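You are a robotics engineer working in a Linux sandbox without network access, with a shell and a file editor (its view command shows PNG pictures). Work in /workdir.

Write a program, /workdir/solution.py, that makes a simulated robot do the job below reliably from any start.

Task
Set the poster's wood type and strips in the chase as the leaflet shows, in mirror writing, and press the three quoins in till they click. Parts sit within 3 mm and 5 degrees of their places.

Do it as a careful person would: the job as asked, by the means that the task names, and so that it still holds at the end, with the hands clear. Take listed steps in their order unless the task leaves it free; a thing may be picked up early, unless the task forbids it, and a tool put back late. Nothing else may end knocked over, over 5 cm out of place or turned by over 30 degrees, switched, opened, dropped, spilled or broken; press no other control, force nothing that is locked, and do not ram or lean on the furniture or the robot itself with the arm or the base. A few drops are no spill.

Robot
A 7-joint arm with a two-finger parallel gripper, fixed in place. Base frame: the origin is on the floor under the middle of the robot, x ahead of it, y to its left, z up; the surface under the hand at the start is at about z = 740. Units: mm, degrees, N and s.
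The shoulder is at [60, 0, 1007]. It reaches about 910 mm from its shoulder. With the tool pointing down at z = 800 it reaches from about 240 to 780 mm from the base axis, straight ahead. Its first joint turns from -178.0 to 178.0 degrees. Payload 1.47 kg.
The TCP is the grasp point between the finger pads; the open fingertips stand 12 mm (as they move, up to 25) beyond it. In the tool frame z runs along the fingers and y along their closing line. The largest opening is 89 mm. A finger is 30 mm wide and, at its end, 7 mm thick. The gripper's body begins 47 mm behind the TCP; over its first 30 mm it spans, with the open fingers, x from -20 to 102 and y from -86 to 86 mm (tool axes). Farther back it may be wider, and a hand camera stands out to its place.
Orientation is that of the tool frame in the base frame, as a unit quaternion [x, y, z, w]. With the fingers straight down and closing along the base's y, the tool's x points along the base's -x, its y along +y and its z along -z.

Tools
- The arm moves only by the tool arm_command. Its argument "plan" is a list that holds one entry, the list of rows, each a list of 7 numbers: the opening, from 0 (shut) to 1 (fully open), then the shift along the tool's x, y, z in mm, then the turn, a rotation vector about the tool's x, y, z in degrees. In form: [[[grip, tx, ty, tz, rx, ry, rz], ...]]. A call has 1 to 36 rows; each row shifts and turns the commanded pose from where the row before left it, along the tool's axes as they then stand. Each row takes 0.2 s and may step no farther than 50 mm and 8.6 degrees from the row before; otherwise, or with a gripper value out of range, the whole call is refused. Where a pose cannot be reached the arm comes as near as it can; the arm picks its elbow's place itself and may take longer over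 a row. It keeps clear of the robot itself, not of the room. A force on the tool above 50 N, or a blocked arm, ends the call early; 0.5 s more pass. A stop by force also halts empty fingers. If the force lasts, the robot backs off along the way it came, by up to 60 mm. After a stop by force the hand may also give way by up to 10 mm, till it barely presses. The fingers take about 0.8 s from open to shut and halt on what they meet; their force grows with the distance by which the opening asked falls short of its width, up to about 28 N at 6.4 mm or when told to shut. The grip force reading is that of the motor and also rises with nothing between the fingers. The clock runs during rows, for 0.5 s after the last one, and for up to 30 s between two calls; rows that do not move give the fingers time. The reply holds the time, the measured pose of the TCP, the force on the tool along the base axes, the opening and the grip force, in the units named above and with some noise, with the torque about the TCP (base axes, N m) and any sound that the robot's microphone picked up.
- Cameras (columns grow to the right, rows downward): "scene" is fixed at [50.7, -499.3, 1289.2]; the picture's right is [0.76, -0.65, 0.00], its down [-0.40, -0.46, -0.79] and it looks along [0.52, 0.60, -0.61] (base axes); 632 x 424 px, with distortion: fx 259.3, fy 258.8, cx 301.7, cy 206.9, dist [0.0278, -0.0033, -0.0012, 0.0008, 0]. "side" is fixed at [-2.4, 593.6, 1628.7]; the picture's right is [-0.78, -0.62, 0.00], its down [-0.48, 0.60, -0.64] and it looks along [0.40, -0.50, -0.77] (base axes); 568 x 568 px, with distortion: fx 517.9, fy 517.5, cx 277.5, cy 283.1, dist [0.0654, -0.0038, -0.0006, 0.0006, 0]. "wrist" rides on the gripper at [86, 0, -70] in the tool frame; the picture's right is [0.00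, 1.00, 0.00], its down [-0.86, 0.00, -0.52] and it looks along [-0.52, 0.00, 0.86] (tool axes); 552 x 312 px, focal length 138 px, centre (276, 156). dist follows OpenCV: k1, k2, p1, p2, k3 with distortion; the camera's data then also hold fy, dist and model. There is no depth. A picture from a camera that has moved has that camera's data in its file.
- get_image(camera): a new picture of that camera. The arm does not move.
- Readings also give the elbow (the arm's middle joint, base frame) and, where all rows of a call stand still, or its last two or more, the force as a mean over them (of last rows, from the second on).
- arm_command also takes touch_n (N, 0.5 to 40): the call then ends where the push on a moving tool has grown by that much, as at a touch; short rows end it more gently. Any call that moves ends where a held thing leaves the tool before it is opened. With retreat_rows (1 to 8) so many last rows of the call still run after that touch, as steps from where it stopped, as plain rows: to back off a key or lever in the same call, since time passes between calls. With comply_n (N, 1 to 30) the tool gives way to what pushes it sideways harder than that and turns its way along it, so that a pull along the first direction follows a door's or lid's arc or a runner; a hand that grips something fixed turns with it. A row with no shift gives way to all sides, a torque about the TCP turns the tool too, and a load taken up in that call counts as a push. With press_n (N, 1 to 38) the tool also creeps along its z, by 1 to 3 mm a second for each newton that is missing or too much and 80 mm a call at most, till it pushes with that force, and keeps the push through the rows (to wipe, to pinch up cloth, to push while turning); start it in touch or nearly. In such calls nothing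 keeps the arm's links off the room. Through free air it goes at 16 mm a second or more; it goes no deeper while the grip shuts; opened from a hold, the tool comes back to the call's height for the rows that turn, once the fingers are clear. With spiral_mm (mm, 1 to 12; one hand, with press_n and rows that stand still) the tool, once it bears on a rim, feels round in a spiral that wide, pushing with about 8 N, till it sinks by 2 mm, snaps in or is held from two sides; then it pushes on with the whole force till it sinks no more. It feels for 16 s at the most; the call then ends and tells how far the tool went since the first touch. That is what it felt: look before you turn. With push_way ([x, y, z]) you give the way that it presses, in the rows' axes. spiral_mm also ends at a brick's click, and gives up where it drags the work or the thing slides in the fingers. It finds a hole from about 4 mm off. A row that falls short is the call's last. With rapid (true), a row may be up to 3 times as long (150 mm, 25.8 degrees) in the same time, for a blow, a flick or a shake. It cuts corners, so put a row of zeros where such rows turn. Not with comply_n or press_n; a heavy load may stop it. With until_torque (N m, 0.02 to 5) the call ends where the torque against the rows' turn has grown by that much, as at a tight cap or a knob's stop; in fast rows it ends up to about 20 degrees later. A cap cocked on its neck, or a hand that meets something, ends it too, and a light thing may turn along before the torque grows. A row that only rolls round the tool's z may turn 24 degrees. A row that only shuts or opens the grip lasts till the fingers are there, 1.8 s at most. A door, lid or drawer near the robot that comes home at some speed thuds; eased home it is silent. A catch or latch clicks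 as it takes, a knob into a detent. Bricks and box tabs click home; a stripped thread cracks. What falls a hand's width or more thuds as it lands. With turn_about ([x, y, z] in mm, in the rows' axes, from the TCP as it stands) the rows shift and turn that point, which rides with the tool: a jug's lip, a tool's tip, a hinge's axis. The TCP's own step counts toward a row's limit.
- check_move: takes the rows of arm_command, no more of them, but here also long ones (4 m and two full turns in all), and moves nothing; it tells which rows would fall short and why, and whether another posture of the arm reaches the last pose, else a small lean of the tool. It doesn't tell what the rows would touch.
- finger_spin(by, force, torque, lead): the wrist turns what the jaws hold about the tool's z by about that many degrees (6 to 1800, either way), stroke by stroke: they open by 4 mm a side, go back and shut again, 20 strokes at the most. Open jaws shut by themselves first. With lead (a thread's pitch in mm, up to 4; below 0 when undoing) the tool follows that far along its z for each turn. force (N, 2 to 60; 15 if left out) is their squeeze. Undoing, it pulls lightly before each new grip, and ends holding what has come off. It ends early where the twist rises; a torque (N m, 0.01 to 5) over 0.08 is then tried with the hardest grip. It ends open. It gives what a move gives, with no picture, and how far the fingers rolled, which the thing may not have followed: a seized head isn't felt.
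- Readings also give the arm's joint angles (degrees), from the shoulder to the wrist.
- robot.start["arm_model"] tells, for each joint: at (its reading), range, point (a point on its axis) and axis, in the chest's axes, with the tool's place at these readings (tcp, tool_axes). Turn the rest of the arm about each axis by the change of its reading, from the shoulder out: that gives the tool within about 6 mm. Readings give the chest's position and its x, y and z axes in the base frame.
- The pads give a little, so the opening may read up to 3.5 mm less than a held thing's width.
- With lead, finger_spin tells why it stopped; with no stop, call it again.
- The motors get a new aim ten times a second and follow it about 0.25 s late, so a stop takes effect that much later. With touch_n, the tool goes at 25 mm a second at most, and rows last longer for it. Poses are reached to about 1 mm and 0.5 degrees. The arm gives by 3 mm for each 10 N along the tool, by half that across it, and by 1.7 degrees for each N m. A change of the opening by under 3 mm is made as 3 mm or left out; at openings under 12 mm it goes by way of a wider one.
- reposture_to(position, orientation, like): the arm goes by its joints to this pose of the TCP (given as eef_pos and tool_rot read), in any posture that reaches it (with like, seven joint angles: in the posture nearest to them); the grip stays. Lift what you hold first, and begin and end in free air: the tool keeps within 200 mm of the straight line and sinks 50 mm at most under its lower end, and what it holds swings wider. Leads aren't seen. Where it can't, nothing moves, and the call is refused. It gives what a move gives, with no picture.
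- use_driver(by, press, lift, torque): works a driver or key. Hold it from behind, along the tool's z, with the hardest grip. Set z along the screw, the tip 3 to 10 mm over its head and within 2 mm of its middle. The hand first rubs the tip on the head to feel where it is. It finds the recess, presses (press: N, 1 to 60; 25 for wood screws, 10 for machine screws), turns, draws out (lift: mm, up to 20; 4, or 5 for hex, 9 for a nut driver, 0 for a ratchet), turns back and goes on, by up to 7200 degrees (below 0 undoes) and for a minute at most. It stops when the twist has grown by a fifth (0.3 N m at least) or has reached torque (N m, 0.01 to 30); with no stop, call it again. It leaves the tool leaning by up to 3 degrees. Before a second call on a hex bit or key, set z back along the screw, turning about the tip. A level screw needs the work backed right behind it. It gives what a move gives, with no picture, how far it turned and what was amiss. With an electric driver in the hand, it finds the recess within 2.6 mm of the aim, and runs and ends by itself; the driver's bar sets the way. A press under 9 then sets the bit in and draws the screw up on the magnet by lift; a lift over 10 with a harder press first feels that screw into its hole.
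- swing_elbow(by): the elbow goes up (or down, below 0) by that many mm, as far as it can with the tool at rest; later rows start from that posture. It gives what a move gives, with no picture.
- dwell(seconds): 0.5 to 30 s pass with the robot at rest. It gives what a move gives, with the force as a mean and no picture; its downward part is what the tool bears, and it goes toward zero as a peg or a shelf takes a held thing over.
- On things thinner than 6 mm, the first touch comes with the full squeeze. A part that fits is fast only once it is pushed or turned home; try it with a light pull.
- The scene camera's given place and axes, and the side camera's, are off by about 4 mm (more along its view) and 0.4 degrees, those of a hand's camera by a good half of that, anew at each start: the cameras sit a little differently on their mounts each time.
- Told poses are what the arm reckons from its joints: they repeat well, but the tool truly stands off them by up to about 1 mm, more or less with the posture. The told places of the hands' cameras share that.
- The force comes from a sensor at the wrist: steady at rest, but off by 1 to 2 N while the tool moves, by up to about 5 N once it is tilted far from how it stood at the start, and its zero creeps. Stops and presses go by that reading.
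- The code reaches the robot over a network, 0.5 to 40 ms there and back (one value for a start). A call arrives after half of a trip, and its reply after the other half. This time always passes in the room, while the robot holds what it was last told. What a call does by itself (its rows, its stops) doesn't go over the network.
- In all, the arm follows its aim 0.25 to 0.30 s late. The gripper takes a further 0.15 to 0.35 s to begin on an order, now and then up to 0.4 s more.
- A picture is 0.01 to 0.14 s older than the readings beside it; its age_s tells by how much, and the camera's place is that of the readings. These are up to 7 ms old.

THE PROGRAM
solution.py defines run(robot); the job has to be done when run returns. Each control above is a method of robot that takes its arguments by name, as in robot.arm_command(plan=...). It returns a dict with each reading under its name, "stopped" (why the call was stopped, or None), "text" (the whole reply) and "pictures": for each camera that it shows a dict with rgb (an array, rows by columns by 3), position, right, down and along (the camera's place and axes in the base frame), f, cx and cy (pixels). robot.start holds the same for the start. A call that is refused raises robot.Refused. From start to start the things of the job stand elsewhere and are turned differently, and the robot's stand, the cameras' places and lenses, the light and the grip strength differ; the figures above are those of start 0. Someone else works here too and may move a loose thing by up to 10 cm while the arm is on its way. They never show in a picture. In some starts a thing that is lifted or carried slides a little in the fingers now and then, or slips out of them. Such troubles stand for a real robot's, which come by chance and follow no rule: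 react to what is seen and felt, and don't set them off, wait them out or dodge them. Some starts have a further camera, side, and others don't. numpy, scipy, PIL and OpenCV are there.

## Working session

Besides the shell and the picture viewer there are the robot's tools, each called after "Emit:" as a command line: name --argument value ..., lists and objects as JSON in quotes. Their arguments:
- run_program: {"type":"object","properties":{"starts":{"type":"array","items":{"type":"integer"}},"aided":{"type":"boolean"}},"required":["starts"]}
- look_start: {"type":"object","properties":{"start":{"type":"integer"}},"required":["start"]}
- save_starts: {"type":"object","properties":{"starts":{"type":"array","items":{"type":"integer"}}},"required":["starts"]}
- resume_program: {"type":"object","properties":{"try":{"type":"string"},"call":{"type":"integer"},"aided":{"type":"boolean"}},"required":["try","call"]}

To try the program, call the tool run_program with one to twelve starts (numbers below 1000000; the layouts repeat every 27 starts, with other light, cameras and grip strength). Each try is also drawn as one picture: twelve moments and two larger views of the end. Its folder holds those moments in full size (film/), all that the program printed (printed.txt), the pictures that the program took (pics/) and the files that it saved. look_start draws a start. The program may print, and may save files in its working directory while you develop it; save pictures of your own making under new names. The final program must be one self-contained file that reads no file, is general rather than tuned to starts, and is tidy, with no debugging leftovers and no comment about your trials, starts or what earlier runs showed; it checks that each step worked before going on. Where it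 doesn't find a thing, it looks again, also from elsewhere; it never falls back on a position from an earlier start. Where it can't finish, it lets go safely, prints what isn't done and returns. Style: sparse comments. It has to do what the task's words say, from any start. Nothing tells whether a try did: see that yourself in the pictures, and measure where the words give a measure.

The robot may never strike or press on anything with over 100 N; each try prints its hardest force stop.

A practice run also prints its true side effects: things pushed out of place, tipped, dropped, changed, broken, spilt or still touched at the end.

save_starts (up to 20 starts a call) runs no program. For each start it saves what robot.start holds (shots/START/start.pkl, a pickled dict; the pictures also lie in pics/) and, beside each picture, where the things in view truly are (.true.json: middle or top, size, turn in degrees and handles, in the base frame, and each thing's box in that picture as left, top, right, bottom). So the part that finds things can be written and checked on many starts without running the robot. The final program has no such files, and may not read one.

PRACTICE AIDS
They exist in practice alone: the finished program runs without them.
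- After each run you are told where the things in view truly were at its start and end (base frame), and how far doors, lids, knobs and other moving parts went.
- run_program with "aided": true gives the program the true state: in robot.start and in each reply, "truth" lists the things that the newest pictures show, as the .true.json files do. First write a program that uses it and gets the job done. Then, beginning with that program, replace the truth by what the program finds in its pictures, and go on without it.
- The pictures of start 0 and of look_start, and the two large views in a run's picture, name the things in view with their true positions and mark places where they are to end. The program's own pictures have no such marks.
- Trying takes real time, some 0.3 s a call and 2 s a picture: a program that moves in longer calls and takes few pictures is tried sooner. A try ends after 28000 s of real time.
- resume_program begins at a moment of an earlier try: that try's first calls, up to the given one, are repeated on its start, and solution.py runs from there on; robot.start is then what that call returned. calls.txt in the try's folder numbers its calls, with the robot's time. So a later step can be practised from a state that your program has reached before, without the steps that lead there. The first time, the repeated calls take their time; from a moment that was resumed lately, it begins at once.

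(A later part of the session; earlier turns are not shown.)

View /workdir/v/a.png

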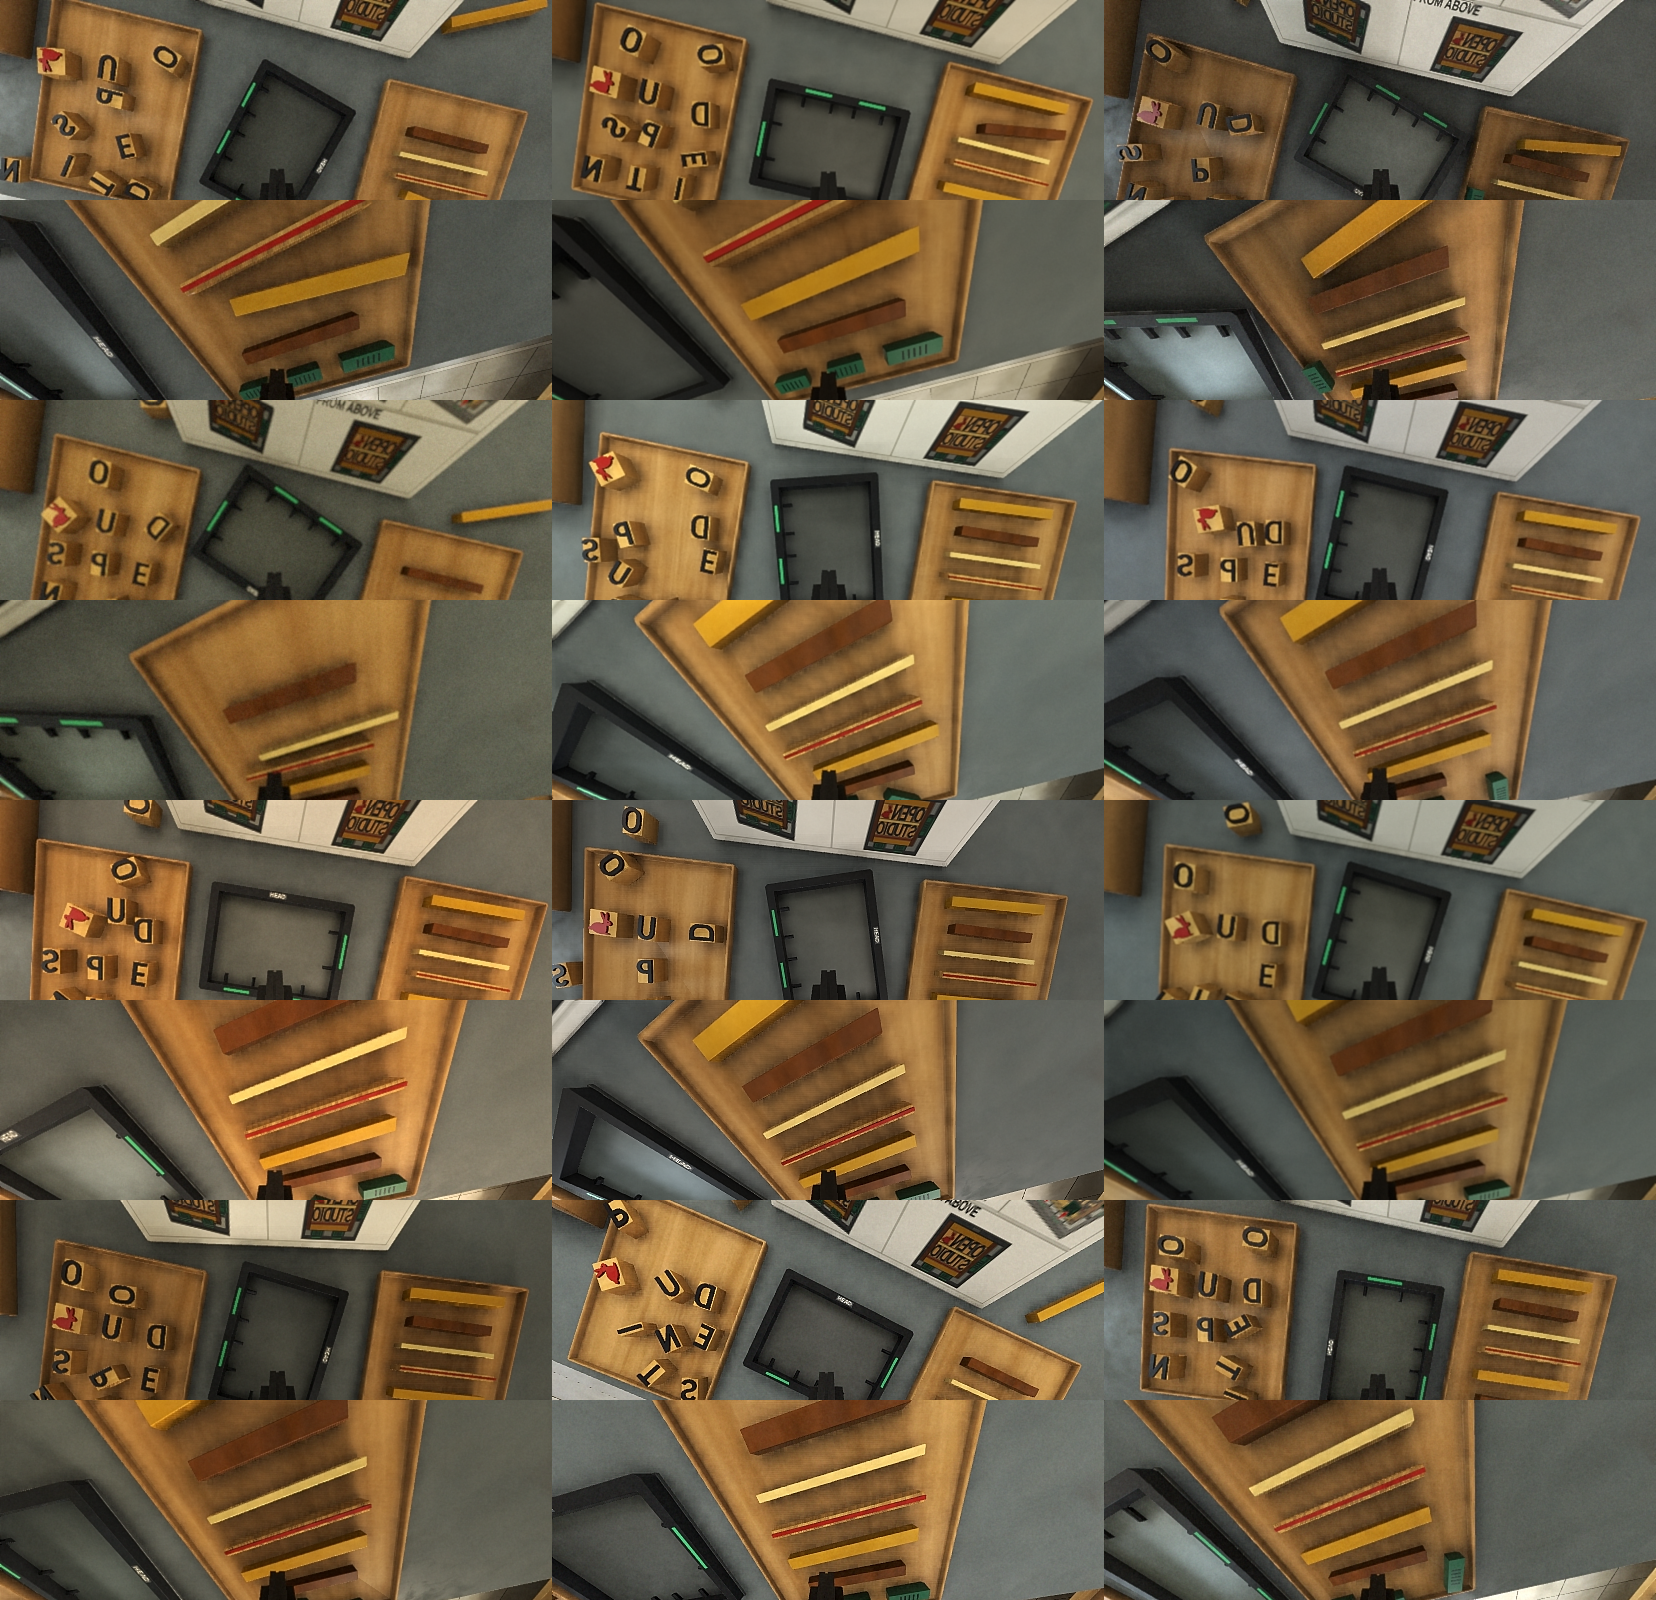

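```bash
cd /workdir && ls && cat collect.py && cat meas.py
```

```text
cal0.npy
collect.py
explib.py
geo.py
leaf.py
m1.py
m2.py
m3.py
meas.py
mont.py
mont2.py
ov.py
pics
runs
shots
solution.py
start0
up.py
v
import numpy as np, pickle
from scipy.spatial.transform import Rotation as Rot
SH=np.array([60.,0.])
def ori(yaw,az,lean):
    a=np.radians(az)
    return Rot.from_rotvec(np.array([np.sin(a),-np.cos(a),0])*lean,degrees=True)*Rot.from_euler('z',yaw,degrees=True)*Rot.from_quat([0,1,0,0])
def azi(p): return np.degrees(np.arctan2(p[1]-SH[1],p[0]-SH[0]))
def run(robot):
    r=robot.start; P=np.array(r['eef_pos']); R=Rot.from_quat(r['tool_rot']); pics=[]
    az=azi(P); rel=(-az)%360
    if abs(180-rel-r['joint angles'][6])>180: rel+=360*np.sign(180-rel-r['joint angles'][6])
    S=np.array([az,np.hypot(*(P[:2]-SH)),P[2],rel,0.])
    def cart(s):
        a=np.radians(s[0]); return np.array([SH[0]+s[1]*np.cos(a),s[1]*np.sin(a),s[2]]),ori(s[0]+s[3],s[0],s[4])
    def go(p,rel,lean,g=0):
        nonlocal S,P,R,r
        T=np.array([azi(p),np.hypot(*(np.array(p[:2])-SH)),p[2],rel,lean]); n=1
        while True:
            W=[(P,R)]+[cart(S+(T-S)*(k+1)/n) for k in range(n)]
            rows=[[g,*a[1].inv().apply(b[0]-a[0]),*(a[1].inv()*b[1]).as_rotvec(degrees=True)] for a,b in zip(W,W[1:])]
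            A=np.array(rows)
            if np.linalg.norm(A[:,1:4],axis=1).max()<45 and np.linalg.norm(A[:,4:],axis=1).max()<8.4: break
            n+=1
        rows=np.array(rows+[[g,0,0,0,0,0,0]]).tolist()
        for i in range(0,len(rows),36): r=robot.arm_command(plan=[rows[i:i+36]])
        S=T; P,R=W[-1]
        if np.linalg.norm(P-r['eef_pos'])>2 or r['stopped']: log.append(('off',P,r['eef_pos'],r['stopped'],r['joint angles']))
    def snap(tag):
        q=robot.get_image(camera='wrist'); p=dict(q['pictures']['wrist']); p.update(tag=tag,eef=r['eef_pos'],rot=r['tool_rot'],w=r['gripper_width'],j=r['joint angles']); pics.append(p)
        for t in q['truth']: truth[t['name'],tuple(t['centre'])]=t
    def cam(c,lean,tag):
        a=azi(c); go(np.array(c)-ori(a+180,a,lean).apply([86,0,-70]),180,lean); snap(tag)
    truth={}; log=[]
    for a in (0,45):
        cam([60+420*np.cos(np.radians(a)),420*np.sin(np.radians(a)),1200],31,'high')
    C=np.array([t for t in truth.values() if 'chase' in t['name']][0]['centre']); C[2]=0
    a=np.radians(45 if C[1]>300 else 0); ex=np.array([np.cos(a),np.sin(a),0]); ey=np.array([-ex[1],ex[0],0])
    for x,y in ((-150,330),(70,330),(70,-320),(-150,-320)):
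        cam(C+ex*x+ey*y+[0,0,1000],28,'mid')
    cam(C+[0,0,1000],28,'chase')
    for rel in (60,180,300):
        go(C-ex*20+[0,0,890],rel,0); snap('cal')
    for y in (280,-300):
        cam(C+ex*40+ey*y+[0,0,910],0,"near")
    pickle.dump(dict(pics=pics,truth=list(truth.values()),log=log),open('d.pkl','wb'))
    print(len(log))
import pickle,cv2,numpy as np
from scipy.spatial.transform import Rotation as Rot
from scipy.optimize import least_squares
from scipy.ndimage import map_coordinates, gaussian_filter
from PIL import Image
def camof(p,cal):
    B=np.stack([p['right'],p['down'],p['along']],1); B=Rot.from_matrix(B).as_matrix()
    return np.array(p['position'])+B@cal[:3], B@Rot.from_rotvec(cal[3:6],degrees=True).as_matrix(), p['f']*(1+(cal[6] if len(cal)>6 else 0))
def pr(p,cal,P):
    c,B,f=camof(p,cal); d=(np.asarray(P,float)-c)@B
    return np.stack([f*d[...,0]/d[...,2]+p['cx']-.5,f*d[...,1]/d[...,2]+p['cy']-.5],-1)
def back(p,cal,uv,z):
    c,B,f=camof(p,cal); uv=np.asarray(uv,float)
    r=np.stack([(uv[...,0]-p['cx']+.5)/f,(uv[...,1]-p['cy']+.5)/f,np.ones(uv.shape[:-1])],-1)@B.T
    return c+r*((z-c[2])/r[...,2:])
def W(pose,L):
    a=np.radians(pose[2]); L=np.asarray(L,float)
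    return np.stack([pose[0]+np.cos(a)*L[...,0]-np.sin(a)*L[...,1],pose[1]+np.sin(a)*L[...,0]+np.cos(a)*L[...,1],L[...,2]],-1)
def ortho(p,cal,pose,z,box,s,interp=cv2.INTER_CUBIC):
    X,Y=np.meshgrid(np.arange(box[0],box[1],1/s)+.5/s,np.arange(box[3],box[2],-1/s)-.5/s)
    uv=pr(p,cal,W(pose,np.stack([X,Y,X*0+z],-1))).astype(np.float32)
    return cv2.remap(p['rgb'],uv[...,0],uv[...,1],interp)
def rectedges(cx,cy,w,h,z,n=12):
    c=np.array([[cx-w/2,cy-h/2,z],[cx+w/2,cy-h/2,z],[cx+w/2,cy+h/2,z],[cx-w/2,cy+h/2,z]])
    return [(c[i],c[(i+1)%4]) for i in range(4)]
def find(img,a,b,rng,n,sign=-1):
    t=np.linspace(.15,.85,n)[:,None]; q=a+(b-a)*t; d=(b-a)/np.linalg.norm(b-a); nr=np.array([-d[1],d[0]])
    s=np.arange(-rng,rng+.01,.25); g=q[:,None]+s[None,:,None]*nr
    v=map_coordinates(img,[g[...,1],g[...,0]],order=3,mode='nearest',prefilter=True)
    dv=np.gradient(v,axis=1); dv=np.abs(dv) if sign==0 else dv*sign
    k=dv.argmax(1); ok=(k>0)&(k<len(s)-1)&(q[:,0]>3)&(q[:,0]<548)&(q[:,1]>3)&(q[:,1]<172)
    k=np.clip(k,1,len(s)-2); i=np.arange(n); y0,y1,y2=dv[i,k-1],dv[i,k],dv[i,k+1]
    off=s[k]+.25*.5*(y0-y2)/np.minimum(y0-2*y1+y2,-1e-9)
    return (q+off[:,None]*nr)[ok&(y1>1.0)]
def fit(pics,imgs,model,x0,calof,rngs=(5,3,2,2),sign=-1,prior=None,n=6):
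    x=np.array(x0,float)
    for rng in rngs:
        obs=[]
        for i,(p,img) in enumerate(zip(pics,imgs)):
            for j,(A,B) in enumerate(model(x)):
                c,Bm,f=camof(p,calof(x))
                if min((A-c)@Bm[:,2],(B-c)@Bm[:,2])<20: continue
                a,b=pr(p,calof(x),np.array([A,B])); q=find(img[j] if isinstance(img,list) else img,a,b,rng,n,sign)
                if len(q): obs.append((i,j,q))
        def res(x):
            M=np.array(model(x)); cal=calof(x); U=[pr(p,cal,M) for p in pics]; r=[]
            for i,j,q in obs:
                a,b=U[i][j]; d=(b-a)/np.linalg.norm(b-a); r.append((q-a)@np.array([-d[1],d[0]]))
            if prior: r.append(prior(x))
            return np.concatenate(r)
        r=least_squares(res,x,loss='soft_l1',f_scale=.2); x=r.x
    return x,np.median(np.abs(r.fun)),len(r.fun)
```

```bash
cd /workdir && cat m1.py m3.py geo.py mont2.py ov.py; ls runs shots/0; cat shots/0/*wrist.true.json 2>/dev/null | head -60
```

```text
from meas import *
np.set_printoptions(precision=2,suppress=True,linewidth=200)
ALL=pickle.load(open('runs/005_start0/p.pkl','rb')); pics=ALL[:9]
g=[ (p['rgb'][...,1].astype(float)) for p in pics]
lg=[40*np.log(gaussian_filter(x,.5)+15) for x in g]
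def model(x):
    z=x[10]; ux,uy,ul,w,f1,f2,fy,fl=x[11:19]
    E=rectedges(ux,uy,w,ul,z)+rectedges(f1,fy,fl,w,z)+rectedges(f2,fy,fl,w,z)
    E+=[e[::-1] for e in rectedges(0,0,x[19],x[20],z)]
    E+=rectedges(x[21],x[22],x[23],x[24],x[25])
    return [W(x[7:10],np.array(e)) for e in E]
x0=[.8,1.2,-7.5,-.1,-.3,.1,0,433,14,161,762,114,10.5,58.5,4.2,-57.7,34.5,-85.8,44.3,245,185,0,0,217,157,744]
for fp in (100,.01):
    pri=lambda x:np.r_[x[:3]*.05,x[3:6]*.3,x[6]*fp*100,(x[10]-761)*10]
    x,e,n=fit(pics,g,model,x0,lambda x:x[:7],rngs=(4,4,3,2,2),sign=-1,prior=pri,n=8); print(x[:6],x[6]*100,x[7:11],x[11:19],x[19:],e,n)
    if fp==100: np.save('cal0.npy',x); X=x
x=X
out=[]
for i,box in ((2,(-120,100,-90,-45)),(3,(-120,100,-90,-45)),(7,(-120,100,-90,-45)),(8,(-120,100,-90,-45))):
    im=ortho(pics[i],x[:7],x[7:10],x[25],box,7); im=(255*np.clip(im/110.,0,1)**.75).astype(np.uint8)
    for u in range(-120,100,10): cv2.line(im,((u+120)*7,0),((u+120)*7,12),(255,0,0)); cv2.putText(im,str(u),((u+120)*7-10,24),0,.4,(255,0,0))
    for v in range(-90,-45,5): cv2.line(im,(0,(-45-v)*7),(12,(-45-v)*7),(255,0,0)); cv2.putText(im,str(v),(14,(-45-v)*7+4),0,.4,(255,0,0))
    out.append(im)
Image.fromarray(np.vstack(out)).save('v/a.png')
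from meas import *
np.set_printoptions(precision=2,suppress=True,linewidth=200)
ALL=pickle.load(open('runs/005_start0/p.pkl','rb')); cal=np.load('cal0.npy')[:7]
def box(x): return [W(x[:3],np.array(e)) for e in rectedges(0,0,x[3],x[4],x[5])]
def do(name,idx,x0,ch,rngs=(4,3,2,1.5)):
    pics=[ALL[i] for i in idx]; g=[p['rgb'].astype(float)@np.array(ch) for p in pics]
    x,e,n=fit(pics,g,box,x0,lambda x:cal,rngs=rngs,sign=-1,n=10); print(name,x,round(e,2),n)
do('q1',[9,10,15,16],[323,-283,82,43,19,768],[-1,1,0.])
do('q1',[9,10,15,16],[323,-283,82,43,19,768],[-1,1.5,0.])
do('q2',[9,10,15,16],[331,-214,84,43,19,768],[-1,1.5,0.])
do('q3',[9,10,16],[302,-366,-50,57,19,768],[-1,1.5,0.])
do('rule',[10,11,12,14,15,16],[464,-307,83,162,5,767],[0.6,-1,0.])
do('reglet',[11,12,14,15,16],[502,-310,83,162,8,760],[0,1,0.])
do('long',[10,11,14,15,16],[420,-300,84,162,17,760],[0,1,-1.])
do('dark',[10,11,14,15,16],[372,-294,82,137,17,760],[.7,-1,0.])
do('dark',[12,14],[545,-316,82,137,17,760],[.7,-1,0.])
o=[]
o.append(cv2.resize(ALL[13]['rgb'][0:70,190:390],None,fx=7,fy=7,interpolation=cv2.INTER_CUBIC))
o.append(cv2.resize(ALL[13]['rgb'][0:70,352:552],None,fx=7,fy=7,interpolation=cv2.INTER_CUBIC))
o.append(cv2.resize(ALL[18]['rgb'][0:70,110:310],None,fx=7,fy=7,interpolation=cv2.INTER_CUBIC))
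Image.fromarray(np.vstack(o)).save('v/a.png')
import numpy as np, cv2, pickle, json
def rays(cam, uv):
    uv=np.asarray(uv,float).reshape(-1,2)
    K=np.array([[cam['f'],0,cam['cx']],[0,cam.get('fy',cam['f']),cam['cy']],[0,0,1]])
    n=cv2.undistortPoints(uv[:,None],K,np.array(cam.get('dist',[0]*5),float))[:,0]
    return n[:,:1]*np.array(cam['right'])+n[:,1:]*np.array(cam['down'])+np.array(cam['along'])
def onz(cam,uv,z):
    r=rays(cam,uv); p=np.array(cam['position'])
    return p+r*((z-p[2])/r[:,2:])
def proj(cam,P):
    d=np.asarray(P,float)-np.array(cam['position'])
    z=d@np.array(cam['along']); x=d@np.array(cam['right'])/z; y=d@np.array(cam['down'])/z
    k=cam.get('dist',[0]*5); r2=x*x+y*y; g=1+k[0]*r2+k[1]*r2*r2
    xd=x*g+2*k[2]*x*y+k[3]*(r2+2*x*x); yd=y*g+k[2]*(r2+2*y*y)+2*k[3]*x*y
    return np.stack([cam['f']*xd+cam['cx'],cam.get('fy',cam['f'])*yd+cam['cy']],-1)
import pickle,sys
from PIL import Image,ImageDraw
d=pickle.load(open(sys.argv[1],'rb')); pics=d['pics']; print(d['log'])
W=Image.new('RGB',(552*3,262*4))
for k,p in enumerate(pics): W.paste(Image.fromarray(p['rgb'][:262]),(552*(k%3),262*(k//3)))
W.save('v/a.png')
import pickle,json,glob,os,numpy as np
for s in sorted(int(x) for x in os.listdir('shots')):
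    d=pickle.load(open(f'shots/{s}/start.pkl','rb'))
    th={}
    for f in glob.glob(f'shots/{s}/pics/*.true.json'):
        for t in json.load(open(f))['things']:
            th[(t['name'],tuple(t['centre']))]=t
    print('==',s,d['eef_pos'],d['tool_rot'],d['chest position'],{k:(v['rgb'].shape[:2],v['f'],list(np.round(v['position']).astype(int))) for k,v in d['pictures'].items()})
    print('   ','; '.join(f"{t['name'].replace('poster ','').replace('letter ','').replace(' block','').replace(' furniture strip','')} {int(t['centre'][0])},{int(t['centre'][1])},{int(t['foot_top_z'][0])} y{int(t['yaw'])}" for t in th.values()))
runs:
002_start1
004_start0
005_start0
006_start0
007_start0
008_start112
008_start114
008_start131
009_start109
009_start110
009_start113
009_start121
009_start122
009_start124
009_start126
009_start128
009_start130
009_start134

shots/0:
pics
start.pkl
```

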